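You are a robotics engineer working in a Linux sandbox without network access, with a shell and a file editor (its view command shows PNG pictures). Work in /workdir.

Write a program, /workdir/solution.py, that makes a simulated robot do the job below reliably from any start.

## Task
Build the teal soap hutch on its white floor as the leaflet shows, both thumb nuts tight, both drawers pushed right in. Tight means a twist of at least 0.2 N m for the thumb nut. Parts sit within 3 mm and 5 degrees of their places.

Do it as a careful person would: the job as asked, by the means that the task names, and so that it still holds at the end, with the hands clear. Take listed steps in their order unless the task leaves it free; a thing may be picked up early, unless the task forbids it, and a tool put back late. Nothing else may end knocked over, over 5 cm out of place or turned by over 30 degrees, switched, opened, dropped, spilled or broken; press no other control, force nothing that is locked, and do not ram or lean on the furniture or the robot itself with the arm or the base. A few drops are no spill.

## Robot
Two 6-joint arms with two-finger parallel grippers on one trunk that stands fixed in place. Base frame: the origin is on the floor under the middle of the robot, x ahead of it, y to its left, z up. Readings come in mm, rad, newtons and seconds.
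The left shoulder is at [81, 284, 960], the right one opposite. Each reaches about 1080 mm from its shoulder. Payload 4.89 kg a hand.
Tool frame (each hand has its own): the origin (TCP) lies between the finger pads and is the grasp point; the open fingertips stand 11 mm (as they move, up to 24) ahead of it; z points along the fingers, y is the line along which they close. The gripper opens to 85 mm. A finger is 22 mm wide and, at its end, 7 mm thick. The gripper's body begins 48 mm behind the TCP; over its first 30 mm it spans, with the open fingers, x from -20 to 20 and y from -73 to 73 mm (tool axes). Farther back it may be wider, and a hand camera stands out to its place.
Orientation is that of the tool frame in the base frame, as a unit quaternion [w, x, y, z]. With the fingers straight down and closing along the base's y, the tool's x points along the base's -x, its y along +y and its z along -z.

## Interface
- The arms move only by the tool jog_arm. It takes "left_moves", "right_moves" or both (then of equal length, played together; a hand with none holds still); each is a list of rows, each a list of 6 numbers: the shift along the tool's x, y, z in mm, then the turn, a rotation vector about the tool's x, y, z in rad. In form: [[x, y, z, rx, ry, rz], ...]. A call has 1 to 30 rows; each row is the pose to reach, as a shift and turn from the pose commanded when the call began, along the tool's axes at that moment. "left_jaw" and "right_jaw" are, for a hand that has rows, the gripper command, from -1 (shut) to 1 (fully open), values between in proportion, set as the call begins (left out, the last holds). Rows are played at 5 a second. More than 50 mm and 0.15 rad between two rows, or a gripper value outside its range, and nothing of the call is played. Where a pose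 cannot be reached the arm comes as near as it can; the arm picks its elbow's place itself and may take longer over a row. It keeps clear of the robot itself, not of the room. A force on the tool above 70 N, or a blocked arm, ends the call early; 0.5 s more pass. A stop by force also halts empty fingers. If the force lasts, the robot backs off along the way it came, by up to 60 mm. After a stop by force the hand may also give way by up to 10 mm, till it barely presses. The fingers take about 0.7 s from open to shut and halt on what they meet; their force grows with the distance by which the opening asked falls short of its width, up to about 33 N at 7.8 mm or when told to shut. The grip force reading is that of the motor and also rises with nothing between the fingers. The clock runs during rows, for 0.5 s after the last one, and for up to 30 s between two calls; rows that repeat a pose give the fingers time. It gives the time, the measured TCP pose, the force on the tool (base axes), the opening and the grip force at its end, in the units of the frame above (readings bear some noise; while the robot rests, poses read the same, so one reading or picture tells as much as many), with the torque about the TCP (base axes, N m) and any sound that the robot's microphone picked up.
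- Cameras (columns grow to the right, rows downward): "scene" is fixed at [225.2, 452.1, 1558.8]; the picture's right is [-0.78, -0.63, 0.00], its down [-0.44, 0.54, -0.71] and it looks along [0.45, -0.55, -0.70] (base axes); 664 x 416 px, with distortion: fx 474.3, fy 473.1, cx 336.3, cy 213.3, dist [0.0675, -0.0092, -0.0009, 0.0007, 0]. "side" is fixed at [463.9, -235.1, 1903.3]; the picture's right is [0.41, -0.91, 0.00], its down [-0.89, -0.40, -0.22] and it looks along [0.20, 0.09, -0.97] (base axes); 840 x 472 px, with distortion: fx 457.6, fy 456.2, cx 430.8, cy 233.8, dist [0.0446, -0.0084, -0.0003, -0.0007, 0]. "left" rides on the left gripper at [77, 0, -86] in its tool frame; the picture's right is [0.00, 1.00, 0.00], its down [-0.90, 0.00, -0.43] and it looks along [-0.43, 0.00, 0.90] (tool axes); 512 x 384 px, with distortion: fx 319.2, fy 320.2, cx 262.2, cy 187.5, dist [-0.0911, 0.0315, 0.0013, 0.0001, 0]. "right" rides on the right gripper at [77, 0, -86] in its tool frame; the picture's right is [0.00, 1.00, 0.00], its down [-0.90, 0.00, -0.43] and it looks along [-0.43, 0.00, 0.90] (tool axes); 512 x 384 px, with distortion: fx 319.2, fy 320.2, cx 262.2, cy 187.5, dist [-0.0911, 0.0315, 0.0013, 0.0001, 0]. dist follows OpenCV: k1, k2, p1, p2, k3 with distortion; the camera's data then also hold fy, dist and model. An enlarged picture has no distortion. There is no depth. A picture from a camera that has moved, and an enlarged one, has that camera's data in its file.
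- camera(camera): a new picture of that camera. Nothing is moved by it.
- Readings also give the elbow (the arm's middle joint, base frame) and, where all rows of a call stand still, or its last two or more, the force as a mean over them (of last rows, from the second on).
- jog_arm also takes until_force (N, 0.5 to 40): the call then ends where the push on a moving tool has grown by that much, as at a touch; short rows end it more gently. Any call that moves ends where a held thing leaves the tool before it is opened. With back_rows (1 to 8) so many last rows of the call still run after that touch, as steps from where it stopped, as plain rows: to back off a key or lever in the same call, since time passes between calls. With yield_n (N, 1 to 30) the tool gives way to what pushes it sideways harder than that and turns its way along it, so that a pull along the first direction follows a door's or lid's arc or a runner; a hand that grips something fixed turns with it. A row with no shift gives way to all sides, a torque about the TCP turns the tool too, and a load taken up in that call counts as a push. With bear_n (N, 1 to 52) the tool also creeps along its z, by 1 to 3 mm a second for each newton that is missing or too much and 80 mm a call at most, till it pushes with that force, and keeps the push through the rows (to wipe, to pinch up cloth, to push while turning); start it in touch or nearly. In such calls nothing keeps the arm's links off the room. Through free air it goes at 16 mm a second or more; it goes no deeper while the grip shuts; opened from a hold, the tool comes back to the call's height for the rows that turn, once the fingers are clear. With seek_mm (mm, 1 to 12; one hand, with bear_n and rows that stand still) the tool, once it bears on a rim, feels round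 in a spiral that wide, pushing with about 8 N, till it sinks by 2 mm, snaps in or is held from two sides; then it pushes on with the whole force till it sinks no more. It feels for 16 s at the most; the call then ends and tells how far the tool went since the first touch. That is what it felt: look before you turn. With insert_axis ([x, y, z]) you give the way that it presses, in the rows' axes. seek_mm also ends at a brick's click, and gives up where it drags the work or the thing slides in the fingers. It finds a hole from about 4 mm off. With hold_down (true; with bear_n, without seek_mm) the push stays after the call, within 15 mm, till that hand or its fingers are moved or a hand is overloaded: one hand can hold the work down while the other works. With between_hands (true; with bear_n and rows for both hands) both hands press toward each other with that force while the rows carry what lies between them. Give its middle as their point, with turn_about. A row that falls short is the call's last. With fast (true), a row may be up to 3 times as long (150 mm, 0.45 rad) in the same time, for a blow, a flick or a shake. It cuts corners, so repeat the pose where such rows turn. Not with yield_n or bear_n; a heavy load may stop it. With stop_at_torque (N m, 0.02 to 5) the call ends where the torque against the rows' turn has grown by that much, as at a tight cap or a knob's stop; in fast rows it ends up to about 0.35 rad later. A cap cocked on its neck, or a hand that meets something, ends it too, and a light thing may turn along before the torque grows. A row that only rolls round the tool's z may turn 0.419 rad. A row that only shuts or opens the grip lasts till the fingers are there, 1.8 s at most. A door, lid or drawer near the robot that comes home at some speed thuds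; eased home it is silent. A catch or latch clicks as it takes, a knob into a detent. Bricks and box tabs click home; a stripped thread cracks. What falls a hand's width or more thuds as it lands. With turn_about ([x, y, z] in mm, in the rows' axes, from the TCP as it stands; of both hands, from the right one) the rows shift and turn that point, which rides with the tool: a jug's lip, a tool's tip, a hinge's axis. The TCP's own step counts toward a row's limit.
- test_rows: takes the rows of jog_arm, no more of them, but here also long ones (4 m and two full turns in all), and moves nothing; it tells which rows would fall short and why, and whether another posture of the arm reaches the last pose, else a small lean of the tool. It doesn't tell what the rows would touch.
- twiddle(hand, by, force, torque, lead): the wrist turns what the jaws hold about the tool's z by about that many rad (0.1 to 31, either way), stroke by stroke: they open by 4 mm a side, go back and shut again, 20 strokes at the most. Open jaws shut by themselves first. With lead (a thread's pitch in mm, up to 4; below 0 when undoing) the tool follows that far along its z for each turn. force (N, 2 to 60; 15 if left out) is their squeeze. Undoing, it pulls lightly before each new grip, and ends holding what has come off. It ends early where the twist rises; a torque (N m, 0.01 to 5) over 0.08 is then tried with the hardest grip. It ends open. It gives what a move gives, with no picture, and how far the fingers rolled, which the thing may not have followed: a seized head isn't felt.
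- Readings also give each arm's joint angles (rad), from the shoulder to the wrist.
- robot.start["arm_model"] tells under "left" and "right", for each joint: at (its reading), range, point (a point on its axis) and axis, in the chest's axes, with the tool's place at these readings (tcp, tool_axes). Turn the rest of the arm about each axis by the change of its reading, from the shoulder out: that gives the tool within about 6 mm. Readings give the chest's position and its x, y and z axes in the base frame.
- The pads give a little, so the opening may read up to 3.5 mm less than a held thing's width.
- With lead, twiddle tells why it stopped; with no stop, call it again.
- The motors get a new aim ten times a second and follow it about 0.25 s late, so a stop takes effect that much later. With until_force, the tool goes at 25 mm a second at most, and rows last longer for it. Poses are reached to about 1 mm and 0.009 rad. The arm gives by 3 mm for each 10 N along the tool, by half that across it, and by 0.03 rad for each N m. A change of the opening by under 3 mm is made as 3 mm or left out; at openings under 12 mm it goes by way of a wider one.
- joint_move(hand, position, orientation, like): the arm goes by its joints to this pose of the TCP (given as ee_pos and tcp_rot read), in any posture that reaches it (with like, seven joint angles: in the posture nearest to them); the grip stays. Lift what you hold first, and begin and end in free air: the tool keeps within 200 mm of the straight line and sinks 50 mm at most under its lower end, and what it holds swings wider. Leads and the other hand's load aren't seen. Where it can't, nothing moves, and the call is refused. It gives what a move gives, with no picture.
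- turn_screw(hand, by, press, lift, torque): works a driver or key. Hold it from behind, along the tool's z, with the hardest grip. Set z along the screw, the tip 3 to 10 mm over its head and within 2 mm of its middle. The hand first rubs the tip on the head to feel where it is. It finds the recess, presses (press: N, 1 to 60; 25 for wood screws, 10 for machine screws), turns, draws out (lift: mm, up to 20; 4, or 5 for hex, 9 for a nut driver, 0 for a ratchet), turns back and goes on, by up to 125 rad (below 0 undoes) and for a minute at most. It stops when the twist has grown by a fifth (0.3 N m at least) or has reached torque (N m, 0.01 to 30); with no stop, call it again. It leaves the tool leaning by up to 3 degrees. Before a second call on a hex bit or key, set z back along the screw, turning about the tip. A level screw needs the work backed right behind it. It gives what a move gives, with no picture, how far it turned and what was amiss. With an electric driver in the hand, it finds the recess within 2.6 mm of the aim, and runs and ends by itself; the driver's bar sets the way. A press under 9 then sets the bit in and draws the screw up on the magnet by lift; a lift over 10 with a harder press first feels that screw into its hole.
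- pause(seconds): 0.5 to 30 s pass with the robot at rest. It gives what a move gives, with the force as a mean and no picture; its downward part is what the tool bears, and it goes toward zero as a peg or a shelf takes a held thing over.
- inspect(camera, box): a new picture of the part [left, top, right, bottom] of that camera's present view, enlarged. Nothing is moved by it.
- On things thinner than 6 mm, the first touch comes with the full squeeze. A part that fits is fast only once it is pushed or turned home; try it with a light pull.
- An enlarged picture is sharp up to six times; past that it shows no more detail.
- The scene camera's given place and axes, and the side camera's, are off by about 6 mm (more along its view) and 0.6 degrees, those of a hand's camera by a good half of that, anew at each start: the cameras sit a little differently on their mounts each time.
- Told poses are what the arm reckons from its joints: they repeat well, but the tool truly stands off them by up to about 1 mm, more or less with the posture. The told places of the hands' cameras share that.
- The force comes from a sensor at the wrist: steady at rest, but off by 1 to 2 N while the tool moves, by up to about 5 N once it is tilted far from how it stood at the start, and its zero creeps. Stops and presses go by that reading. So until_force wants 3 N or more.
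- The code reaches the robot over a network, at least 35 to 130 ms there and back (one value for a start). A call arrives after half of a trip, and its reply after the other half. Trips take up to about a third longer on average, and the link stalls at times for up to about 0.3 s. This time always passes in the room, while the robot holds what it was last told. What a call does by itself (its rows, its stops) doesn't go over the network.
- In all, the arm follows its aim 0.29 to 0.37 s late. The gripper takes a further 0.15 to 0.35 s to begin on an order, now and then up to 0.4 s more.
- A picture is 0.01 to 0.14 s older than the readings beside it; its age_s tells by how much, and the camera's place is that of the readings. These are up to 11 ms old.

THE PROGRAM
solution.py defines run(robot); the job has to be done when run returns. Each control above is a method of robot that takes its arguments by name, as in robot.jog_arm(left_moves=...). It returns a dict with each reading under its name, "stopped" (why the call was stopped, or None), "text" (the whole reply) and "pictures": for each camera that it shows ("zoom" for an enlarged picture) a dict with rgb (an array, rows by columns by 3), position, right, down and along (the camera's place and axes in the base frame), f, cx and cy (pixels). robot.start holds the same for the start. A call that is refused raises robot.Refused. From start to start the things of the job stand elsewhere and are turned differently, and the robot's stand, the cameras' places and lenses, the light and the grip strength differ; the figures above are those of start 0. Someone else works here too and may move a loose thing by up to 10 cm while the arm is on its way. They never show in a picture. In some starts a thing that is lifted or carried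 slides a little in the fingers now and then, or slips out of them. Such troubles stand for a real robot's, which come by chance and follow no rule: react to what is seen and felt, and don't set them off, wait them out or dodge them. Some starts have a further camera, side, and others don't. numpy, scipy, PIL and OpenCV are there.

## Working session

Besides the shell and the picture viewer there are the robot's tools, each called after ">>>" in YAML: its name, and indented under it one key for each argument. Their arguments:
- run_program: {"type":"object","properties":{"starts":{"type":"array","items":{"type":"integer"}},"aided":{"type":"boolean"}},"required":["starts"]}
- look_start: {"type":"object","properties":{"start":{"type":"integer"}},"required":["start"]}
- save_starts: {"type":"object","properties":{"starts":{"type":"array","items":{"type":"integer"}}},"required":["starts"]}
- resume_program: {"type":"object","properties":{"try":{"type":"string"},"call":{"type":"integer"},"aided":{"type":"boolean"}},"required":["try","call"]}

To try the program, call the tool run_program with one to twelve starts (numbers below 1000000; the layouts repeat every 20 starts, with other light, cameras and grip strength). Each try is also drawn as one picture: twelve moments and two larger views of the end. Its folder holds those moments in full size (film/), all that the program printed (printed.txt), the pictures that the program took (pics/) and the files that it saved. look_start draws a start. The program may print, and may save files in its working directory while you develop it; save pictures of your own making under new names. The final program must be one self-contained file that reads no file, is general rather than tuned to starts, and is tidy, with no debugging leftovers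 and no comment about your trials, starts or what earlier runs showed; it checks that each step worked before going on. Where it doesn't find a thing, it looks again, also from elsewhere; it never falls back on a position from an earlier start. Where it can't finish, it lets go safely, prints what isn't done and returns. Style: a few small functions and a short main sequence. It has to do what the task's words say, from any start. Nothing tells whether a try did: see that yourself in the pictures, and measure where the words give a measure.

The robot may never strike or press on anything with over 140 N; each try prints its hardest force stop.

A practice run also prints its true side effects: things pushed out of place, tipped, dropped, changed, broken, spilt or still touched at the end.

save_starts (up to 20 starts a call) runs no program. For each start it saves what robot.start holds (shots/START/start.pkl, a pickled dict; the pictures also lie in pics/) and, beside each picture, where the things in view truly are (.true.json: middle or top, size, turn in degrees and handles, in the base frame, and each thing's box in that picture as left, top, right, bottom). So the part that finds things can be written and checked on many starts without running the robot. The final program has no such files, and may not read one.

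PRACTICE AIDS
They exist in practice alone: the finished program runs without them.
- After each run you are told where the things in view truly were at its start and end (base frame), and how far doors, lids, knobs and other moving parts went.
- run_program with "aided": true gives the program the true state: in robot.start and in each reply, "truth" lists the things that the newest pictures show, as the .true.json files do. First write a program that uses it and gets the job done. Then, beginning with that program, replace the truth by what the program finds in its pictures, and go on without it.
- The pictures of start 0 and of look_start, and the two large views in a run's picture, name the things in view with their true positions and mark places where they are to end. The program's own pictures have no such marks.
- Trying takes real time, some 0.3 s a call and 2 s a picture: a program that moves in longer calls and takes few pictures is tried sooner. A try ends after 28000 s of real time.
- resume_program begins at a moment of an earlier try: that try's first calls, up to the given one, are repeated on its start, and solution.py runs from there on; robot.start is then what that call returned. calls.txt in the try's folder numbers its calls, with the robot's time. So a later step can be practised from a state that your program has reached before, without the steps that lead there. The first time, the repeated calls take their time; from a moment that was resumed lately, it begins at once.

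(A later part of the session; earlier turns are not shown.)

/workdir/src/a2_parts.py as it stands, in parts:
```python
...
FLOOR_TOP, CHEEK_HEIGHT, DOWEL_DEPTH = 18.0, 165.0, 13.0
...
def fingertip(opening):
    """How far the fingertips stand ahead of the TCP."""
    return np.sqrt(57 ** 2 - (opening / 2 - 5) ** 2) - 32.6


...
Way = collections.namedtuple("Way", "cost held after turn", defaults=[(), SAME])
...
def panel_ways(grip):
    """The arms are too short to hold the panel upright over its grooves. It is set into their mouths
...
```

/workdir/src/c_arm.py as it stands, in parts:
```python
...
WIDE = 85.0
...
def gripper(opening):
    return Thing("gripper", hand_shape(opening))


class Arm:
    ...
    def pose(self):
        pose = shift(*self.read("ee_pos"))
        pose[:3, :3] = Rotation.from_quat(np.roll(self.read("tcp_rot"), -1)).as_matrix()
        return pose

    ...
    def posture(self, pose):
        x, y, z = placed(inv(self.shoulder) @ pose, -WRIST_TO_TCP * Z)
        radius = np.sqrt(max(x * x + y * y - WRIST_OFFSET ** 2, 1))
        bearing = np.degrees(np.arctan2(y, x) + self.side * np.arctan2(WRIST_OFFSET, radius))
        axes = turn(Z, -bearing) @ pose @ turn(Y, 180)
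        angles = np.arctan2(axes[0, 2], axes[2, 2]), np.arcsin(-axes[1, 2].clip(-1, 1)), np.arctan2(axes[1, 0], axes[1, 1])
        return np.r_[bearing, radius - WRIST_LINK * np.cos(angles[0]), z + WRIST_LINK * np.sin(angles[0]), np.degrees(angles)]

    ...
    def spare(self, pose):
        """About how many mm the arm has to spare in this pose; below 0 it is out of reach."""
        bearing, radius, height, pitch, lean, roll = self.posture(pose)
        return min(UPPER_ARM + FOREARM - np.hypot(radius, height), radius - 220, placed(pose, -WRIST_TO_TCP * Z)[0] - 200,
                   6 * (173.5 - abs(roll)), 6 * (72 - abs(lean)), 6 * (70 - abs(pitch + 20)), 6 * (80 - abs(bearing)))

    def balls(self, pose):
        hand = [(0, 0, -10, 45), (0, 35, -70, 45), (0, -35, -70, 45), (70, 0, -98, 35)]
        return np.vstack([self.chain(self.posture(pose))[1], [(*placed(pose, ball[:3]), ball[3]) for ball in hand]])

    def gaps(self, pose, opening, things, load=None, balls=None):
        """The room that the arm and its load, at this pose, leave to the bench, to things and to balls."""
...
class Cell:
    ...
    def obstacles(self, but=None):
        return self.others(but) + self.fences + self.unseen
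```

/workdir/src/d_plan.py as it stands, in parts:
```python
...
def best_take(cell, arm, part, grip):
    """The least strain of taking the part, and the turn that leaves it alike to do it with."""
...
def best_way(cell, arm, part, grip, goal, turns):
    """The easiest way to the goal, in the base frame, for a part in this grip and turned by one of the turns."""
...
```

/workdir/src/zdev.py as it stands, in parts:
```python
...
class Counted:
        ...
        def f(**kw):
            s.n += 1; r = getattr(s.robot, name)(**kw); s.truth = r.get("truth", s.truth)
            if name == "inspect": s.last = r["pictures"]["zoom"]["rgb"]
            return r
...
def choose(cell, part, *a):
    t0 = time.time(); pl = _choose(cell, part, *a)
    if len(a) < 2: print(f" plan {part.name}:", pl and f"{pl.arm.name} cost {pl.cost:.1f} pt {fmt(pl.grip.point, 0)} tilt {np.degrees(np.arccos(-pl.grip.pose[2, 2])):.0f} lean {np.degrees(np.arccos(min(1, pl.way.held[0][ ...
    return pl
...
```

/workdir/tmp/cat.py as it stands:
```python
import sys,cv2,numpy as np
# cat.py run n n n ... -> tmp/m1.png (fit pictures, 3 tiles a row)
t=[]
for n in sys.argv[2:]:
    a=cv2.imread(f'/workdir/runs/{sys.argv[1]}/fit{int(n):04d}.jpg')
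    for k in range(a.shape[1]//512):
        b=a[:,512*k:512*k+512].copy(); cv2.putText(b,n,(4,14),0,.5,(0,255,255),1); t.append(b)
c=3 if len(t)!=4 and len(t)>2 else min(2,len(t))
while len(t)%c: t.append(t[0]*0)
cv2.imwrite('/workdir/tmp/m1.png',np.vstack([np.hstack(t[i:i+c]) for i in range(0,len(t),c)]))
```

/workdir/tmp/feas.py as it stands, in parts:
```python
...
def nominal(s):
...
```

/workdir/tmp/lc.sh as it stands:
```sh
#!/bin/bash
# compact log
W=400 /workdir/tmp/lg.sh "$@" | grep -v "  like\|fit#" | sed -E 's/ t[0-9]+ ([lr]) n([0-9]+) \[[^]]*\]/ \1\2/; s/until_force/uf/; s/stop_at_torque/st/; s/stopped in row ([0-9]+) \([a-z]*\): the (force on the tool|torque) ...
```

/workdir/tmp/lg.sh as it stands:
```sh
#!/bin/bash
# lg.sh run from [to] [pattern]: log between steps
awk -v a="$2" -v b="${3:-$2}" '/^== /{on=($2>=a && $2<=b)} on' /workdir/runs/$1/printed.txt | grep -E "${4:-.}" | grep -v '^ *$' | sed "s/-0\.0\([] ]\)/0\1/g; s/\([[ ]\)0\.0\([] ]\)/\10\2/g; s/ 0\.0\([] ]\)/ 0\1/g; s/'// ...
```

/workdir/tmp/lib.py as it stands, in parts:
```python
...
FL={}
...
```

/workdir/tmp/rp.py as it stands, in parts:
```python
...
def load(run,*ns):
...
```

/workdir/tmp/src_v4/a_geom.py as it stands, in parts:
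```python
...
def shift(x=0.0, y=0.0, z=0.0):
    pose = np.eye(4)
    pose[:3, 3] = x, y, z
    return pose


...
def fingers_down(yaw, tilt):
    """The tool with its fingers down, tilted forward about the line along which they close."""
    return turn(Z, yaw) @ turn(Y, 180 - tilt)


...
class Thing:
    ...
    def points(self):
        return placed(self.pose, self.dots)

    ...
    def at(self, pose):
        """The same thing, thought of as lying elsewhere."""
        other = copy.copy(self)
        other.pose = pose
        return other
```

```bash
cd /workdir/tmp; cat tw.py; python tw.py 025_start72 025_start74 025_start77 025_start62 | cut -c1-260 | head -70
```

```text
import re,sys,numpy as np
for s in sys.argv[1:]:
    on=False; seq=[]; out=[]
    for l in open(f'/workdir/runs/{s}/printed.txt'):
        if l.startswith('== '): on=l.split()[1] in('10','11'); 
        if not on: continue
        if l.startswith('== '): print(s,l.strip())
        m=re.search(r'#(\d+) t\d+ . n(\d+) .*-> \[(.*?)\] F\[(.*?)\] T\[(.*?)\] o([\d.]+) g(\d+)(.*)',l)
        if m:
            p,F,T=(np.array(m.group(k).split(),float) for k in (3,4,5)); 
            if 'jaw\': -1.0' in l: seq=[]
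            seq.append((T[2],F,p,float(m.group(6)),int(m.group(7)),'stopped' in l))
        if 'twist' in l and any(x[5] for x in seq):
            print('  g',seq[0][4],'o',seq[0][3],' '.join(f'{x[0]:.2f}{"S" if x[5] else ""}' for x in seq),'->',l.split()[-1])
025_start72 == 10 thumb nut from call 339
  g 22 o 26.6 0.12 -0.20S 0.33 0.40 0.38 0.32 0.28 0.26 0.22 0.24 0.06 -> 0.19
  g 22 o 25.9 0.17 0.17S 0.31 0.29 0.20 0.24 0.23 0.22 0.21 0.18 0.00 -> 0.18
  g 22 o 25.5 0.18 0.07S 0.37 0.33 0.32 0.23 0.24 0.21 0.23 0.18 0.03 -> 0.15
  g 22 o 25.2 0.18 0.09S 0.44 0.40 0.39 0.28 0.36 0.34 0.29 0.33 0.09 -> 0.25
  g 22 o 25.2 0.21 0.07S 0.31 0.27 0.27 0.24 0.29 0.25 0.22 0.26 0.05 -> 0.21
  g 22 o 25.2 0.12 0.21S 0.37 0.41 0.34 0.31 0.39 0.29 0.26 0.25 0.12 -> 0.14
  g 21 o 25.5 0.06 0.20S 0.42 0.36 0.33 0.34 0.29 0.28 0.30 0.19 0.04 -> 0.15
  g 22 o 25.5 0.00 0.17S 0.39 0.36 0.30 0.30 0.32 0.33 0.26 0.18 0.05 -> 0.15
  g 21 o 25.9 0.04 0.13S 0.43 0.37 0.32 0.31 0.31 0.39 0.23 0.28 0.11 -> 0.17
  g 22 o 25.9 0.07 0.17S 0.36 0.35 0.33 0.29 0.28 0.30 0.28 0.22 0.04 -> 0.17
  g 22 o 25.9 0.05 0.20S 0.36 0.31 0.28 0.31 0.28 0.27 0.09 0.17 0.01 -> 0.16
  g 22 o 25.9 0.01 0.19S 0.43 0.34 0.27 0.28 0.34 0.29 0.32 0.32 0.04 -> 0.28
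  g 22 o 26.3 0.07 0.21S 0.39 0.40 0.36 0.33 0.25 0.23 0.24 0.30 0.04 -> 0.26
  g 22 o 26.3 0.13 0.05S 0.29 0.28 0.28 0.30 0.24 0.25 0.25 0.20 0.02 -> 0.19
  g 22 o 26.3 0.15 0.09S 0.32 0.28 0.19 0.21 0.11 0.21 0.13 0.19 0.02 -> 0.19
  g 22 o 26.3 0.10 0.10S 0.27 0.34 0.27 0.24 0.22 0.19 0.26 0.19 -0.04 -> 0.25
  g 22 o 26.3 0.12 0.08S 0.33 0.29 0.28 0.28 0.31 0.28 0.29 0.27 0.08 -> 0.2
  g 22 o 26.6 0.13 0.12S 0.38 0.28 0.31 0.26 0.15 0.26 0.21 0.15 0.08 -> 0.07
  g 22 o 26.6 0.16 0.10S 0.39 0.28 0.27 0.27 0.28 0.27 0.27 0.20 0.03 -> 0.18
  g 22 o 26.6 0.17 0.04S 0.28 0.33 0.26 0.30 0.25 0.28 0.20 0.11 0.04 -> 0.07
  g 22 o 26.6 0.11 0.13S 0.38 0.33 0.32 0.23 0.25 0.15 0.20 0.18 0.05 -> 0.13
  g 22 o 26.6 0.20 0.04S 0.36 0.34 0.34 0.28 0.25 0.25 0.22 0.13 0.03 -> 0.1
025_start74 == 10 thumb nut from call 306
  g 22 o 25.2 0.00 -0.28S 0.28 0.30 0.31 0.34 0.31 0.28 0.27 0.26 -0.01 -> 0.27
  g 22 o 26.9 -0.05 0.05S 0.32 0.27 0.27 0.24 0.24 0.23 0.15 0.20 -0.01 -> 0.21
  g 22 o 26.9 -0.05 0.04S 0.31 0.29 0.26 0.25 0.24 0.26 0.21 0.16 -0.01 -> 0.17
  g 22 o 26.9 0.00 0.04S 0.33 0.29 0.24 0.23 0.22 0.20 0.17 0.17 0.00 -> 0.17
  g 21 o 26.4 -0.03 0.01S 0.31 0.31 0.27 0.26 0.23 0.21 0.19 0.16 -0.02 -> 0.19
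  g 22 o 26.4 0.07 -0.05S 0.27 0.21 0.21 0.20 0.18 0.14 0.13 0.07 -0.02 -> 0.09
  g 22 o 26.4 0.05 0.03S 0.32 0.28 0.27 0.24 0.23 0.21 0.23 0.15 -0.01 -> 0.17
  g 22 o 26.0 0.09 0.03S 0.28 0.27 0.24 0.22 0.20 0.20 0.14 0.08 -0.02 -> 0.11
  g 22 o 26.0 0.02 0.03S 0.31 0.30 0.24 0.25 0.21 0.18 0.18 0.17 0.00 -> 0.17
  g 22 o 26.0 0.06 -0.02S 0.26 0.26 0.23 0.21 0.20 0.17 0.12 0.11 -0.02 -> 0.14
  g 22 o 25.7 0.05 0.04S 0.31 0.27 0.24 0.24 0.22 0.21 0.12 0.17 -0.01 -> 0.18
  g 22 o 25.7 0.08 0.04S 0.32 0.26 0.28 0.24 0.23 0.20 0.18 0.17 -0.01 -> 0.18
  g 22 o 25.2 0.07 0.04S 0.33 0.29 0.22 0.24 0.24 0.20 0.17 0.16 -0.01 -> 0.17
  g 22 o 25.2 0.05 0.05S 0.34 0.30 0.25 0.25 0.23 0.23 0.20 0.15 0.00 -> 0.15
  g 23 o 25.2 -0.04 -0.17S 0.37 0.37 0.24 0.25 0.24 0.20 0.15 0.18 0.00 -> 0.18
  g 22 o 25.2 -0.05 -0.12S 0.36 0.34 0.30 0.25 0.26 0.22 0.22 0.21 -0.01 -> 0.22
  g 22 o 25.2 -0.01 -0.08S 0.38 0.35 0.31 0.27 0.24 0.23 0.20 0.15 -0.01 -> 0.16
  g 22 o 25.2 -0.07 -0.01S 0.34 0.32 0.30 0.30 0.26 0.23 0.19 0.19 -0.01 -> 0.2
  g 22 o 25.7 -0.10 0.01S 0.35 0.30 0.28 0.25 0.23 0.23 0.23 0.20 0.00 -> 0.2
  g 22 o 25.7 -0.07 0.04S 0.36 0.25 0.27 0.27 0.25 0.21 0.21 0.19 -0.01 -> 0.2
025_start77 == 10 thumb nut from call 277
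  g 41 o 25.3 -0.05 -0.30S 0.10 0.22 0.19 0.27 0.27 0.30 0.32 0.52 -0.05 -> 0.58
025_start77 == 11 thumb nut from call 383
025_start62 == 10 thumb nut from call 277
  g 32 o 26.9 0.05 0.01S 0.43 0.39 0.38 0.31 0.30 0.21 0.26 0.25 0.07 -> 0.18
  g 32 o 27.2 -0.01 -0.19S 0.37 0.40 0.50 0.09 -> 0.41
025_start62 == 11 thumb nut from call 390
  g 32 o 25.2 -0.04 -0.20S 0.26 0.27 0.33 0.37 0.43 0.05 -> 0.38
```

```bash
cd /workdir; grep -n "== [5-7] " runs/025_start66/printed.txt; W=175 tmp/lc.sh 025_start66 6 7 | head -48; ls runs/025_start66 | tr '\n' ' ' | cut -c1-1500
```

```text
257:== 5 left cheek from call 170
295:== 6 back panel from call 194
== 6 back panel from call 194
plan back panel: left cost 9.5 pt [0 -20 126] tilt 40 lean 18 32.6s
#195 r12 {jaw: 1.0} -> [430.2 -470.9 1159.5] F[0.7 0.6 0.3] T[-0.09 0.10 -0.01] o85.0
#196 l14 {jaw: -0.53} -> [765.2 336.0 951.7] F[0.5 2.0 1.2] T[-0.23 0.11 -0.18] o20.5
#198 l1  -> [778.0 336.7 934.1] F[0.2 2.0 0.5] T[-0.24 0.02 -0.16] o20.5
#199 l10 {uf: 8} -> [808.7 336.1 897.5] F[0.8 2.1 0.2] T[-0.24 0.06 -0.18] o20.5
#200 l3 {jaw: -1.0} -> [808.7 335.9 897.4] F[0.6 0.4 0.4] T[-0.35 0.05 -0.12] o5.9
#201 l5  -> [808.9 336.0 942.1] F[0.5 2.3 -1.2] T[-0.26 0.05 -0.23] o5.9
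#202 l24  -> [865.5 -54.2 1104.1] F[0.9 -0.6 -2.8] T[-0.05 0.03 -0.06] o5.9
#203 r12 {jaw: 1.0} -> [534.2 -180.0 1153.2] F[-0.3 -0.1 0.1] T[-0.01 -0.04 -0.02] o85.0
meas#205 back panel held err [-1.1 -0.7 0.3] rel [-1.7 -0.7 0.3] tilt 18 yaw -90.0 [-13.8 0.1 202.0 -28.2 -1.0 177.7]
#206 l5  -> [882.1 -52.9 1075.4] F[0.5 -0.4 -3.6] T[-0.14 -0.04 -0.02] o5.9
#209 r13 {jaw: 1.0} -> [853.0 -302.0 1140.7] F[-0.5 0.4 -2.3] T[0.11 -0.14 -0.04] o85.0
meas#210 back panel held err [-1.1 -0.2 0.7] rel [-1.7 -0.2 0.7] tilt 18 yaw -90.0 [2.8 -0.2 173.3 27.8 0 -177.8]
#211 l2 {uf: 7} -> [881.9 -52.9 1075.4] F[0.7 -0.4 -3.5] T[-0.13 0.00 -0.04] o5.9
#212 l9 {uf: 7} -> [880.7 -53.3 1067.6] F[0 -0.7 1.5] T[-0.04 -0.01 -0.05] o5.9
#213 l3 {uf: 7} -> [878.2 -53.0 1066.7] F[1.0 -1.1 1.2] T[-0.06 -0.24 -0.05] o5.9
meas#215 back panel held err [0.4 -2.2 0.1] rel [-0.2 -2.2 0.5] tilt 19 yaw -90.0 [2.6 -1.0 165.1 -29.3 -0.3 177.5]
feet [-0.5 -1.3]
#216 l1  -> [880.2 -53.1 1067.2] F[-0.8 -0.3 1.2] T[-0.15 0.04 -0.08] o5.9
#217 l2  -> [881.0 -52.5 1075.6] F[0.3 -0.3 -3.5] T[-0.15 -0.05 -0.03] o5.9
#218 l1  -> [881.2 -52.6 1075.5] F[0.4 -0.2 -3.4] T[-0.13 -0.03 -0.04] o5.9
#219 l4  -> [867.1 -52.8 1103.5] F[1.1 -0.3 -3.4] T[-0.14 0.04 -0.10] o5.9
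meas#221 back panel held err [0.2 -1.1 0.2] rel [-0.3 -1.1 0.1] tilt 18 yaw -90.0 [-10.8 0.4 200.8 27.9 0.5 -177.8]
#222 l4  -> [880.6 -52.4 1076.2] F[0.3 -0.3 -3.1] T[-0.11 -0.03 0.00] o5.9
#225 r9 {jaw: 1.0} -> [714.4 -195.0 1141.4] F[-0.1 0.5 -1.1] T[-0.04 -0.11 -0.06] o85.0
meas#226 back panel held err [0.4 -0.6 0] rel [-0.1 -0.6 0] tilt 18 yaw -90.0 [2.3 0.7 173.6 27.8 0.4 -177.8]
#227 l1 {uf: 7} -> [880.0 -52.7 1075.6] F[0.8 -0.3 -3.5] T[-0.16 0.02 -0.07] o5.9
#228 l9 {uf: 7} -> [879.5 -52.3 1065.7] F[0.2 -0.3 -2.9] T[-0.12 0.06 -0.04] o5.9
#229 l3 {uf: 7} -> [876.8 -52.9 1064.6] F[1.0 0.1 -3.7] T[-0.19 -0.22 0.05] o5.9
meas#231 back panel held err [0.5 -0.7 0.1] rel [-0.6 -0.7 0.6] tilt 18 yaw -90.0 [0.4 0.5 163.0 -28.9 -0.2 177.6]
feet [-2.7 -3.2]
#232 l3 {jaw: -0.62} -> [876.9 -53.0 1063.5] F[0.7 -0.5 -2.2] T[-0.18 -0.02 -0.05] o16.1
#233 l5 {jaw: -0.11} -> [892.8 -53.0 1069.0] F[0 -0.5 -2.4] T[-0.21 -0.10 -0.02] o38.1
#234 l27 {uf: 5} -> [924.8 -52.8 1075.4] F[0.4 0.2 -2.1] T[-0.25 -0.14 -0.05] o38.1
meas#236 back panel free err [-2.7 -2.7 2.6] rel [-3.8 2.8 3.1] tilt 0 yaw -89.0 [-0.9 0.1 2.3 -0.2 -0.5 0.7]
#237 l9 {uf: 5} -> [908.2 -26.8 1100.9] F[1.4 -0.1 -1.9] T[-0.18 -0.04 -0.13] o38.1
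meas#239 back panel free err [1.7 -3.7 -2.3] rel [1.1 40.8 -33.9] tilt 0 yaw -89.0 [2.5 0 -2.6 -0.2 0.2 0.9]
#242 r9 {jaw: 1.0} -> [866.0 -302.1 1054.8] F[-0.6 0.4 -2.3] T[0.11 -0.14 -0.04] o85.0
meas#243 back panel free err [1.9 -3.6 -1.1] rel [1.3 40.9 -32.6] tilt 0 yaw -89.0 [2.9 0 -1.4 -0.3 0.1 0.8]
plan back panel: right cost 9.7 pt [0 0 136] tilt 50 lean 9 17.1s
#244 l25 {jaw: 1.0} -> [432.4 470.8 1160.8] F[0.2 1.4 0] T[-0.20 0.01 -0.03] o84.7
#245 r30 {jaw: -0.53} -> [929.6 -143.8 987.2] F[-0.6 0.5 -4.1] T[0.41 -0.11 -0.03] o19.6
#246 r2 {jaw: -0.53} -> [929.4 -143.9 962.4] F[-0.7 -0.1 -3.9] T[0.43 -0.11 -0.04] o19.6
#248 r1  -> [929.5 -127.2 947.8] F[-0.4 -0.3 -3.8] T[0.45 -0.07 -0.03] o19.6
#249 r10 {uf: 8} -> [928.6 -90.5 916.6] F[0 -0.5 -3.4] T[0.43 -0.03 0.01] o19.6
#250 r3 {jaw: -1.0} -> [928.4 -90.5 916.4] F[-0.9 -0.1 -3.1] T[0.40 0.01 -0.02] o5.9
#251 r5  -> [928.4 -90.5 961.7] F[-1.0 -0.2 -5.3] T[0.45 -0.14 -0.11] o5.9
calls.txt film film.png fit0008.jpg fit0028.jpg fit0036.jpg fit0041.jpg fit0049.jpg fit0052.jpg fit0060.jpg fit0065.jpg fit0073.jpg fit0076.jpg fit0084.jpg fit0089.jpg fit0097.jpg fit0100.jpg fit0108.jpg fit0113.jpg fit0121.jpg fit0124.jpg fit0132.jpg fit0137.jpg fit0145.jpg fit0149.jpg fit0157.jpg fit0162.jpg fit0170.jpg fit0173.jpg fit0181.jpg fit0186.jpg fit0194.jpg fit0197.jpg fit0205.jpg fit0210.jpg fit0215.jpg fit0221.jpg fit0226.jpg fit0231.jpg fit0236.jpg fit0239.jpg fit0243.jpg fit0247.jpg fit0255.jpg fit0260.jpg fit0265.jpg fit0270.jpg fit0273.jpg fit0277.jpg fit0295.jpg pics printed.txt snap0003.pkl snap0004.pkl snap0007.pkl snap0008.pkl snap0011.pkl snap0013.pkl snap0015.pkl snap0017.pkl snap0020.pkl snap0022.pkl snap0024.pkl snap0026.pkl snap0028.pkl snap0035.pkl snap0036.pkl snap0038.pkl snap0039.pkl snap0041.pkl snap0048.pkl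 snap0049.pkl snap0052.pkl snap0059.pkl snap0060.pkl snap0062.pkl snap0063.pkl snap0065.pkl snap0072.pkl snap0073.pkl snap0076.pkl snap0083.pkl snap0084.pkl snap0086.pkl snap0087.pkl snap0089.pkl snap0096.pkl snap0097.pkl snap0100.pkl snap0107.pkl snap0108.pkl snap0110.pkl snap0111.pkl snap0113.pkl snap0120.pkl snap0121.pkl snap0124.pkl snap0131.pkl snap0132.pkl snap0134.pkl snap0135.pkl snap0137.pkl snap0144.pkl snap0145.pkl snap0149.pkl snap0156.pkl snap0157.pkl snap0159.pkl snap0160.pkl snap0162.pkl snap0169.pkl snap0170.pkl snap0173.pkl snap0180.pkl snap0181.pkl snap0183.pkl snap0184.pkl snap0186.pkl snap0193.pkl snap0194.pkl snap0197.pk
```

```bash
cd /workdir; python tmp/cat.py 025_start66 231 236 239; python - <<'E'
import pickle
for n in (231,236,239):
    d=pickle.load(open(f'/workdir/runs/025_start66/snap{n:04d}.pkl','rb'))
    print(n,[(q['name'][:6],q['centre'],q['tilt']) for q in d['truth'] if 'cheek' in q['name'] or 'panel' in q['name'] or 'dowel' in q['name']])
E
```

```text
231 [('hutch ', [795.0, 55.0, 762.0], 0), ('hutch ', [890.0, 55.0, 763.0], 0), ('hutch ', [795.0, -215.0, 763.0], 2), ('hutch ', [890.0, -215.0, 763.0], 2), ('left c', [850.0, 51.0, 853.0], 0), ('right ', [850.0, -211.0, 854.0], 0), ('back p', [899.0, -79.0, 998.0], 18)]
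236 [('hutch ', [795.0, 57.0, 765.0], 12), ('hutch ', [890.0, 58.0, 766.0], 15), ('hutch ', [795.0, -216.0, 763.0], 6), ('hutch ', [890.0, -217.0, 764.0], 9), ('left c', [850.0, 78.0, 853.0], 16), ('right ', [850.0, -227.0, 854.0], 9), ('back p', [926.0, -77.0, 839.0], 0)]
239 [('hutch ', [795.0, 59.0, 765.0], 77), ('hutch ', [890.0, 54.0, 765.0], 79), ('hutch ', [795.0, -215.0, 763.0], 4), ('hutch ', [890.0, -216.0, 764.0], 6), ('left c', [851.0, 150.0, 789.0], 78), ('right ', [850.0, -221.0, 854.0], 6), ('back p', [926.0, -76.0, 839.0], 0)]
```

View /workdir/tmp/m1.png

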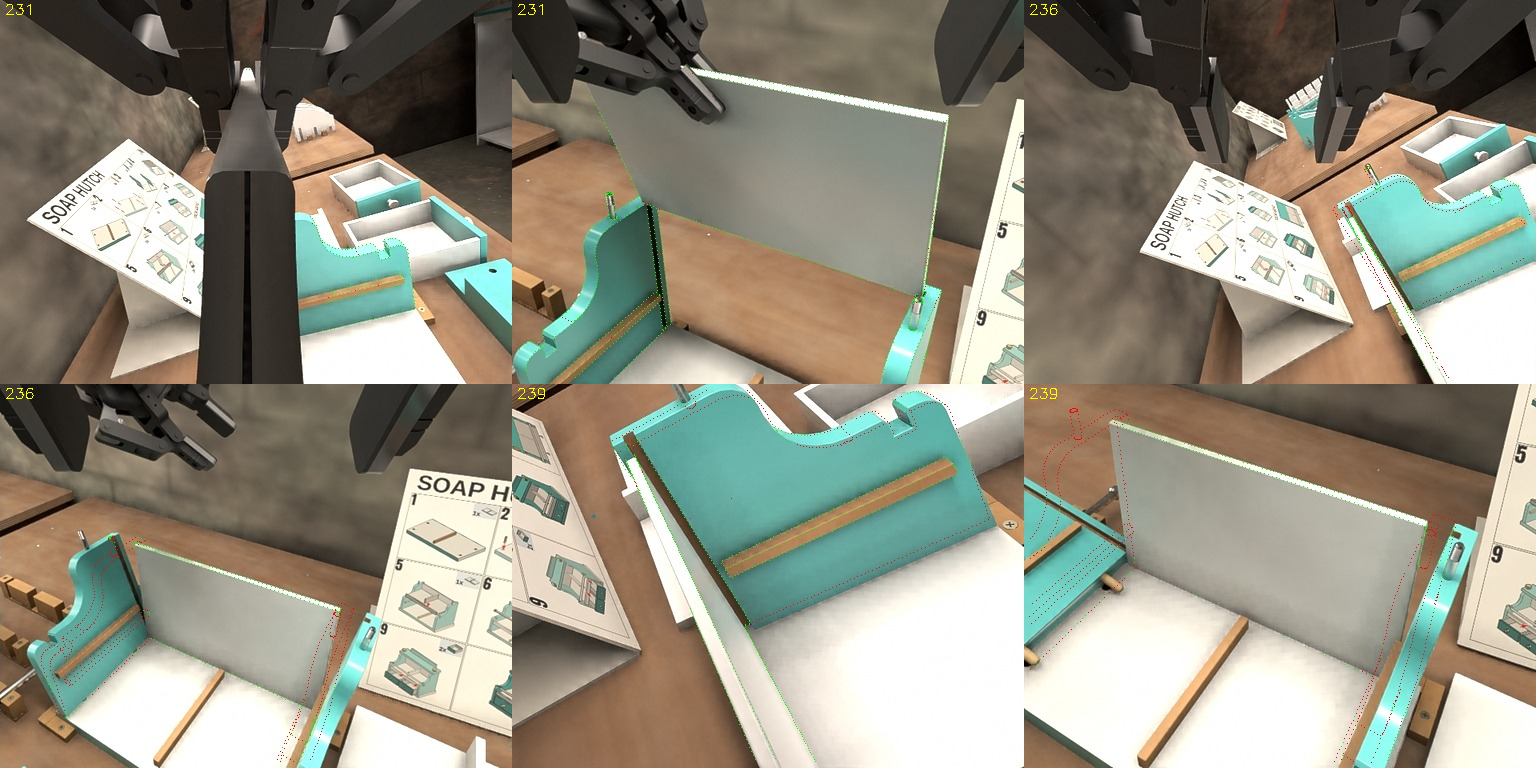

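```bash
cd /workdir/tmp; cat mock.py; cat lib.py; cat probe.py | head -40
```

```text
"""mock.py LAYOUT [drop=part:mode,...] : runs solution.py on a kinematic stand-in (no physics) to catch code errors"""
import sys,os,importlib.util
sys.path.insert(0,'/workdir/tmp')
from feas import *
class Mock:
    class Refused(Exception): pass
    def __init__(s,layout,hooks=None):
        s.c,s.parts=nominal(layout); s.start=dict(s.c.reading); s.t=0; [setattr(p,'faces',[(a,b,'pale',d) for a,b,_,d in p.faces]) for p in s.parts[:4]]; LAB['pale']=(75,10,28); s.hooks=hooks or (lambda m,e,*a:None)
        s.pose={a.name:a.pose for a in s.c.arms}; s.open={a.name:85.0 for a in s.c.arms}; s.held={}; s.turns={}; s.tight=False
    def reply(s,stopped=None):
        r=dict(t=s.t,stopped=stopped,text=stopped or '')
        for h,P in s.pose.items():
            r.update({h+'_ee_pos':P[:3,3].tolist(),h+'_tcp_rot':np.roll(Rotation.from_matrix(P[:3,:3]).as_quat(),1).tolist(),h+'_opening':s.open[h],h+'_gripper_force':0,h+'_ft_force':[0,0,0],h+'_ft_torque':[0,0,0.5*(h in s.held and s.turns.get(s.held[h][0],0)>3 and s.tight)]})
        return r
    def pause(s,seconds): return s.reply()
    def jog_arm(s,**o):
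        h='left' if 'left_moves' in o else 'right'; rows=o[h+'_moves']; assert 1<=len(rows)<=30; s.t+=len(rows)/5+.5; P0=s.pose[h]; stopped=None
        prev=SAME
        for r in rows:
            d=step_between(prev,twist(r)); prev=twist(r)
            if np.linalg.norm(d[:3])>50 or np.linalg.norm(d[3:])>.15: raise s.Refused(f'row too long {d}')
        if h+'_jaw' in o:
            s.tight=False
            want=(o[h+'_jaw']+1)*42.5
            if want<1 and h not in s.held:
                s.open[h]=0
                for p in s.parts:
                    g=np.array([(x,y,z) for x in (-9,0,9) for y in np.arange(-42,42.1,.25) for z in (5,12,19)]); ins=p.distance(placed(P0,g))<0
                    if ins.any() and abs(g[ins,1]).min()<2:
                        ys=np.unique(g[ins,1]); run=np.split(ys,np.flatnonzero(np.diff(ys)>.3)+1); run=min(run,key=lambda r:abs(r).min())
                        w={'dowel':8,'thumb nut':27,'rod':9.5}.get(p.name,np.ptp(run)); s.open[h]=w-1; s.held[h]=(p,inv(P0)@p.pose); s.hooks(s,'grasp',h,p)
            elif want>=1:
                s.open[h]=want
                if h in s.held:
                    p,_=s.held.pop(h); d=apart(p.pose,p.home.pose)[0]
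                    homes=[q.home.pose for q in s.parts if q.name==p.name]; home=min(homes,key=lambda H:apart(p.pose,H)[0]); d=apart(p.pose,home)[0]
                    if d<18 or (p.name=='back panel' and p.pose[2,3]>900 and 0): p.pose=home
        if 'stop_at_torque' in o and h in s.held:
            p=s.held[h][0]; s.turns[p]=s.turns.get(p,0)+1
            if s.turns[p]>3: s.tight=True; rows=rows[:8]; stopped='stopped in row 8: the torque grew'
        for r in rows:
            if h in s.held and 'until_force' in o:
                p,G=s.held[h]; Q=P0@twist(r)@G; H=min([q.home.pose for q in s.parts if q.name==p.name],key=lambda H:apart(Q,H)[0])
                if Q[2,3]<p.pose[2,3] and ((apart(Q,H)[0]<80 and Q[2,3]<H[2,3]-.5+7*(p.name=='thumb nut')) or p.at(Q).points()[:,2].min()<739.5): stopped='the force on the tool changed'; break
            s.pose[h]=P0@twist(r)
            if h in s.held:
                s.held[h][0].pose=s.pose[h]@s.held[h][1]
                if s.hooks(s,'carry',h,s.held[h][0]): s.held.pop(h); s.open[h]=0; stopped='the held thing left the tool'; break
            else:
                for p in s.parts:
                    if p.name=='back panel' and p.pose[2,3]>900 and 'until_force' in o and np.linalg.norm(r[3:])>.2: p.pose=p.home.pose
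                    if p.name=='drawer' and 'until_force' in o and abs(p.pose[2,3]-758)<8 and apart(p.pose,p.home.pose)[0]<70:
                        tip=placed(s.pose[h],[0,0,24]); 
                        if abs(tip[1]-p.pose[1,3])<10 and tip[2]<800 and tip[0]>p.pose[0,3]-80: p.pose=shift(min(tip[0]+80,p.home.pose[0,3]),*p.home.pose[1:3,3])
                        if apart(p.pose,p.home.pose)[0]<.1 and o['until_force']==4 and p.distance(gripper(round(s.open[h])).at(s.pose[h]).points()).min()<0: stopped='the force on the tool changed'
                if stopped: break
        s.hooks(s,'moved',h)
        return s.reply(stopped)
    def inspect(s,camera,box):
        a=[a for a in s.c.arms if a.name==camera][0]; k=min(512/(box[2]-box[0]),384/(box[3]-box[1])); P=s.pose[camera]@a.camera
        w,h=512,384; box=[(box[0]+box[2])/2-256/k,(box[1]+box[3])/2-192/k]
        d=dict(f=a.lens.f*k,cx=(a.lens.centre[0]-box[0]+.5)*k-.5,cy=(a.lens.centre[1]-box[1]+.5)*k-.5,position=P[:3,3],right=P[:3,0],down=P[:3,1],along=P[:3,2],rgb=np.zeros((h,w,3)))
        p=Picture(dict(d,f=2*d['f'],cx=2*d['cx']+.5,cy=2*d['cy']+.5,rgb=np.zeros((2*h,2*w,3))),SAME); p.hands=[gripper(round(s.open[n])).at(s.pose[n]) for n in s.pose]
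        _,look,col=render(p,s.c.things); col=col*(0.75+0.5*((look%997)/997))[...,None].astype(np.float32)
        d['rgb']=(cv2.resize(cv2.cvtColor(col,cv2.COLOR_Lab2RGB),(w,h),interpolation=cv2.INTER_AREA)*255).clip(0,255).astype(np.uint8)
        return dict(pictures=dict(zoom=d))
def go(layout,hooks=None):
    os.makedirs(f'/workdir/tmp/mk{layout}',exist_ok=True); os.chdir(f'/workdir/tmp/mk{layout}')
    spec=importlib.util.spec_from_file_location('sol','/workdir/solution.py'); m=importlib.util.module_from_spec(spec); spec.loader.exec_module(m)
    r=Mock(layout,hooks); m.run(r); print('TRUE',[round(float(min(offset(p,q.home.pose) for q in r.parts if q.name==p.name)),1) for p in r.parts])
if __name__=='__main__': go(int(sys.argv[1]))
import glob,pickle,time,json,sys
for f in sorted(glob.glob('/workdir/src/[a-y]_*.py')+glob.glob('/workdir/src/[a-y][0-9]_*.py'),key=lambda f:f.replace('_','0')): exec(compile(open(f).read(),f,'exec'))
np.set_printoptions(precision=1,suppress=True,linewidth=170)
def layout(s):
    T={}
    for f in glob.glob(f'/workdir/shots/{s}/**/*.true.json',recursive=True):
        for t in json.load(open(f))['things']: T[(t['name'],tuple(t['centre']))]=t
    return list(T.values())
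FL={}
for ss,f in (((0,1,4,9,13),(850,-130)),((2,3,6,8,10,11,15),(850,-80)),((5,7,14,19),(850,-280)),((12,),(900,-180)),((16,17),(900,-80)),((18,),(900,-130))):
    for s in ss: FL[s]=f
def put_in(cell, plan, part):
    arm = plan.arm; f0 = arm.read("ft_force")
    for k in range(22):
        arm.play([shift(z=-1.5) @ arm.pose] * 2)
        print("    depth", fmt(step_between(cell.floor.pose @ part.home, part.pose)[:3]))
        if (arm.read("ft_force") - f0)[2] > 25: break
    arm.play([shift(z=3) @ arm.pose] * 2)
```

```bash
cd /workdir/tmp; cat feas.py; grep -h "plan back panel" ../runs/02[2-5]*/printed.txt | cut -c1-80
```

```text
from lib import *
class C(Cell):
    def __init__(s): pass
import os; ONLY=[x for x in os.environ.get('ONLY','').split(',') if x]
def nominal(s):
    c=C(); c.reading=pickle.load(open(f'/workdir/shots/{s}/start.pkl','rb')); c.arms=[Arm(c,'left',1),Arm(c,'right',-1)]
    F=shift(*FL[s],740); c.floor=Thing('floor',floor_shape(),F); T=layout(s)
    P=lambda t:shift(*t['centre'][:2],740)@turn(Z,t['yaw']+90)
    get=lambda n:sorted([t for t in T if t['name']==n],key=lambda t:t['centre'][1])
    parts=[]
    def add(p,pose): p.pose=pose; parts.append(p)
    for h,y in zip(HOLES,PEGS): add(dowel(h),F@shift(-200,355+y,5))
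    add(cheek('right cheek',-1),F@shift(-20,279.5,5)); add(cheek('left cheek',1),F@shift(-20,349.5,5))
    add(panel(),F@shift(-15,415,5)@turn(Z,90))
    for t in get('divided shelf')[:1]: add(shelf(),P(t))
    add(rod(),F@shift(-5,215,29)@turn(Z,90))
    for t in get('hutch roof')[:1]: add(roof(),P(t))
    for t,side in zip(get('thumb nut'),(-1,1)): add(nut(side),P(t))
    for t,side in zip(get('token drawer')[::-1],(1,-1)): add(drawer(side),P(t)@shift(8.5))
    c.things=[c.floor,Thing('dowel strip',strip_shape(),F@shift(-200,355,5)),Thing('comb',comb_shape(),parts[4].pose),Thing('rests',rests_shape(),parts[8].pose)]+parts
    c.fences=[Thing("leaflet", [box("white", (200, 400), both(1400), (0, 280))], F)]; c.unseen=[]; settle(c,parts)
    return c,parts
if __name__=='__main__':
  for s in map(int,sys.argv[1:]):
    c,parts=nominal(s); o=f'{s} {FL[s]}'
    def show(p,pl):
        a=pl.arm; tk=p.pose@pl.take@pl.grip.pose; tilt=np.degrees(np.arccos(-pl.grip.pose[2,2])); lean=np.degrees(np.arccos(min(1,pl.way.held[0][2,2])))
        return f'{p.name}: {a.name[0]} c{pl.cost:.1f} {pl.grip.point} t{tilt:.0f} l{lean:.0f} sp{a.spare(tk):.0f}/{min(a.spare(w@pl.grip.pose) for w in pl.way.held+pl.way.after):.0f} roll {a.posture(tk)[5]:.0f}/{a.posture(pl.way.held[-1]@pl.grip.pose)[5]:.0f}'
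    def move(cell,pl,p):
        global o
        o+=f'\n   DETOUR {show(p,pl)} by {pl.goal.pose[:2,3]-p.pose[:2,3]} yaw {np.degrees(np.arctan2(pl.goal.pose[1,0],pl.goal.pose[0,0])):.0f} {time.time()-t0:.0f}s'; p.pose=pl.goal.pose
    import lib; lib.move=move
    t0=time.time()
    if not ONLY or 'roof' in ONLY: make_room(c,parts)
    for p in parts:
        if p.name in ('dowel',) or (ONLY and p.name not in ONLY): p.pose=p.home.pose; continue
        t0=time.time(); pl=choose(c,p,p.home)
        if pl is None:
            try: move(c,detour(c,p),p); pl=choose(c,p,p.home)
            except Trouble: pass
        o+=f'\n   {p.name}: NONE' if pl is None else f'\n   {show(p,pl)} {time.time()-t0:.0f}s'
        p.pose=p.home.pose
    print(o,flush=True)
 plan back panel: left cost 10.7 pt [0 -20 126] tilt 40 lean 21 4.5s
 plan back panel: left cost 10.6 pt [0 -20 126] tilt 40 lean 21 4.6s
 plan back panel: right cost 5.4 pt [0 0 126] tilt 40 lean 9 9.6s
 plan back panel: right cost 14.6 pt [0 60 126] tilt 50 lean 15 2.8s
 plan back panel: left cost 13.1 pt [0 -20 126] tilt 40 lean 27 2.7s
 plan back panel: left cost 9.4 pt [0 -20 126] tilt 40 lean 18 5.9s
 plan back panel: None 0.5s
 plan back panel: None 0.3s
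 plan back panel: None 0.3s
 plan back panel: left cost 11.1 pt [0 -20 126] tilt 40 lean 24 5.1s
 plan back panel: right cost 6.1 pt [0 0 126] tilt 30 lean 12 14.6s
 plan back panel: left cost 9.3 pt [0 -20 126] tilt 40 lean 18 8.7s
 plan back panel: right cost 14.6 pt [0 60 126] tilt 50 lean 18 3.7s
 plan back panel: left cost 13.2 pt [0 -20 126] tilt 40 lean 27 3.4s
 plan back panel: left cost 17.8 pt [0 60 126] tilt 40 lean 27 2.4s
 plan back panel: left cost 9.4 pt [0 -20 126] tilt 40 lean 18 16.3s
 plan back panel: right cost 5.6 pt [0 0 126] tilt 40 lean 9 48.7s
 plan back panel: left cost 9.5 pt [0 -20 126] tilt 40 lean 18 32.6s
 plan back panel: right cost 9.7 pt [0 0 136] tilt 50 lean 9 17.1s
 plan back panel: None 7.5s
 plan back panel: right cost 5.7 pt [0 0 126] tilt 40 lean 9 53.3s
 plan back panel: left cost 11.0 pt [0 -20 126] tilt 40 lean 24 27.9s
 plan back panel: right cost 15.0 pt [0 60 126] tilt 50 lean 18 10.0s
 plan back panel: right cost 5.6 pt [0 0 126] tilt 40 lean 9 56.7s
 plan back panel: left cost 13.0 pt [0 20 126] tilt 40 lean 27 13.2s
 plan back panel: left cost 17.7 pt [0 60 126] tilt 40 lean 27 21.5s
```

```bash
cd /workdir/tmp; grep "plan back panel: None" ../runs/02[2-5]*/printed.txt; cat > p1.py <<'E'
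from feas import *
def under_panel(home,x,z,slope): return home @ shift(x, 0, z) @ fingers_down(0, 90 - slope) @ shift(11, 0, -fingertip(WIDE))
out={}
for s in map(int,sys.argv[1:]):
    c,parts=nominal(s)
    for p in parts[:6]: p.pose=p.home.pose
    p=parts[6]; pl=choose(c,p,p.home); a=pl.arm; f=a.other; H=p.home.pose
    hold=[w@pl.grip.pose for w in pl.way.held[-1:]+pl.way.after]; p.pose=pl.way.held[-1]; out[s]=(a.name,hold,H)
    print(s,FL[s],a.name,pl.grip.point,'lean',round(np.degrees(np.arccos(pl.way.held[0][2,2]))))
    for slope in (5,15,25):
        P=under_panel(H,11,CHEEK_HEIGHT-16-14*np.tan(np.radians(slope)),slope)
        g=f.gaps(P,WIDE,c.obstacles(),balls=np.vstack([a.balls(h) for h in hold]))
        d=cdist(gripper(85).at(P).points(),np.vstack([gripper(o).at(h).points() for o,h in zip((6,38,38),hold)])).min()
        print('   ',slope,'spare',round(f.spare(P)),'things',g[:-1].min().round(1),'balls',(g[-1]+65).round(),'hands',round(d),f.posture(P))
    p.pose=H; P=under_panel(H,10,20,50); print('    bottom',round(f.spare(P)),np.sort(f.gaps(P,WIDE,c.obstacles(p)))[:3],f.gaps(P,WIDE,[p.at(H@shift(z=36))]))
pickle.dump(out,open(f'p1_{sys.argv[1]}.pkl','wb'))
E
(OMP_NUM_THREADS=1 python p1.py 0 2 5 > o0.txt 2>&1 &); OMP_NUM_THREADS=1 python p1.py 12 16 18 > o1.txt 2>&1; sleep 15; cat o0.txt o1.txt
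```

```text
../runs/023_start43/printed.txt: plan back panel: None 0.5s
../runs/023_start43/printed.txt: plan back panel: None 0.3s
../runs/023_start43/printed.txt: plan back panel: None 0.3s
../runs/025_start66/printed.txt: plan back panel: None 7.5s
12 (900, -180) right [  0. -60. 126.] lean 18
    5 spare -75 things -43.2 balls 88.0 hands 96 [ -33.2  880.7 -142.7  -84.    33.1    3.3]
    15 spare -54 things -30.8 balls 76.0 hands 84 [-33.  865.  -97.4 -72.3  31.7   9.5]
    25 spare -42 things 7.5 balls 62.0 hands 72 [-32.5 857.1 -50.5 -61.   29.2  15.1]
    bottom -57 [-0.7  5.9 23.9] [23.9  0.5]
16 (900, -80) left [  0. -20. 126.] lean 27
    5 spare 31 things -14.6 balls 63.0 hands 73 [  16.6  732.4 -142.7  -84.8  -16.5   -1.5]
    15 spare 91 things 10.4 balls 46.0 hands 58 [ 16.5 719.8 -98.3 -74.4 -15.9  -4.4]
    25 spare 100 things 10.9 balls 29.0 hands 40 [ 16.2 715.1 -52.7 -64.1 -14.6  -7. ]
    bottom 77 [ 5.9 10.9 23.9] [23.9  0.5]
18 (900, -130) left [  0. -60. 126.] lean 27
    5 spare 31 things -15.7 balls 77.0 hands 86 [  12.8  710.9 -142.7  -84.9  -12.7   -1.1]
    15 spare 92 things 11.8 balls 62.0 hands 73 [ 12.7 698.8 -98.4 -74.6 -12.2  -3.3]
    25 spare 120 things 10.9 balls 48.0 hands 57 [ 12.5 694.6 -53.  -64.5 -11.3  -5.3]
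    bottom 96 [ 5.9 16.5 23.9] [23.9  0.5]
```

```bash
cd /workdir/tmp; sleep 20; cat o0.txt
```

```text
0 (850, -130) left [  0. -20. 126.] lean 24
    5 spare 31 things -20.7 balls 67.0 hands 76 [  13.7  664.7 -142.9  -84.9  -13.7   -1.2]
    15 spare 92 things 11.8 balls 52.0 hands 62 [ 13.6 652.4 -98.6 -74.6 -13.1  -3.6]
    25 spare 154 things 10.9 balls 33.0 hands 46 [ 13.4 648.  -53.1 -64.4 -12.1  -5.7]
    bottom 143 [ 5.9 15.2 23.9] [23.9  0.5]
2 (850, -80) left [  0. -20. 126.] lean 18
    5 spare 31 things -15.2 balls 75.0 hands 85 [  17.7  687.3 -142.7  -84.8  -17.7   -1.6]
    15 spare 94 things 7.5 balls 61.0 hands 71 [ 17.6 674.5 -98.2 -74.3 -17.   -4.7]
    25 spare 145 things 10.9 balls 44.0 hands 55 [ 17.3 669.6 -52.6 -64.  -15.6  -7.5]
    bottom 123 [ 5.9  9.5 23.9] [23.9  0.5]
5 (850, -280) right [  0.   0. 126.] lean 9
    5 spare -110 things -47.6 balls 86.0 hands 97 [ -40.1  915.7 -142.4  -83.5   39.9    4.2]
    15 spare -86 things -43.6 balls 71.0 hands 82 [-39.9 898.  -96.4 -70.7  38.3  12.2]
    25 spare -73 things 4.6 balls 57.0 hands 69 [-39.4 888.3 -48.4 -58.9  35.1  19.1]
    bottom -84 [-9.2  5.9 23.9] [23.9  0.5]
```

```bash
cd /workdir/tmp; cat > p2.py <<'E'
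from feas import *
import lib
for s in map(int,sys.argv[1:]):
    c,parts=nominal(s)
    for p in parts[:6]: p.pose=p.home.pose
    p=parts[6]; H=p.home.pose
    def ways0(grip):
        w=panel_ways(grip)[0]; return [Way(0,w.held+[shift(z=z) for z in (CHEEK_HEIGHT-4,120,80,40,20)])]
    for name,arms,ways in (('left',c.arms[:1],panel_ways),('upright',c.arms,ways0)):
        rows=[]
        for arm in arms:
            for g in p.grips:
                w=best_way(c,arm,p,g,p.home._replace(ways=ways),[a for a in p.alike if a[2,2]>0])
                if w.cost<60:
                    t,_=best_take(c,arm,p,g)
                    rows.append((round(t+w.cost+g.cost,1),arm.name,g.point.tolist(),round(np.degrees(np.arccos(-g.pose[2,2]))),round(np.degrees(np.arccos(w.held[0][2,2]))),round(min(arm.spare(q@g.pose) for q in w.held+list(w.after)))))
        print(s,FL[s],name,*sorted(rows)[:4],sep='\n    ',flush=True)
E
(OMP_NUM_THREADS=1 python p2.py 0 5 > o0.txt 2>&1 &); OMP_NUM_THREADS=1 python p2.py 12 2 > o1.txt 2>&1; sleep 15; cat o0.txt o1.txt | sed 's/np.float64//'
```

```text
0
    (850, -130)
    left
    ((11.0), 'left', [0.0, -20.0, 126.0], 40, 24, 44)
    ((11.0), 'left', [0.0, 20.0, 126.0], 40, 24, 44)
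    ((11.3), 'left', [0.0, -20.0, 136.0], 40, 24, 41)
    ((11.3), 'left', [0.0, 20.0, 136.0], 40, 24, 41)
0
    (850, -130)
    upright
    ((14.2), 'right', [0.0, -40.0, 136.0], 60, 9, 18)
    ((14.2), 'right', [0.0, -40.0, 136.0], 60, 9, 18)
    ((14.2), 'right', [0.0, 40.0, 136.0], 60, 9, 18)
    ((14.2), 'right', [0.0, 40.0, 136.0], 60, 9, 18)
5
    (850, -280)
    left
5
    (850, -280)
    upright
    ((11.9), 'right', [0.0, -20.0, 126.0], 50, 9, 7)
    ((11.9), 'right', [0.0, 20.0, 126.0], 50, 9, 7)
    ((12.2), 'right', [0.0, -40.0, 126.0], 50, 9, 9)
    ((12.2), 'right', [0.0, 40.0, 126.0], 50, 9, 9)
12
    (900, -180)
    left
12
    (900, -180)
    upright
2
    (850, -80)
    left
    ((9.4), 'left', [0.0, -20.0, 126.0], 40, 18, 41)
    ((9.4), 'left', [0.0, 20.0, 126.0], 40, 18, 41)
    ((9.7), 'left', [0.0, -20.0, 126.0], 30, 21, 43)
    ((9.7), 'left', [0.0, -20.0, 136.0], 40, 18, 41)
2
    (850, -80)
    upright
    ((21.5), 'left', [0.0, -60.0, 136.0], 60, 9, 5)
    ((21.5), 'left', [0.0, 60.0, 136.0], 60, 9, 5)
    ((inf), 'left', [0.0, -60.0, 136.0], 60, 9, 5)
    ((inf), 'left', [0.0, -40.0, 126.0], 70, 9, 16)
```

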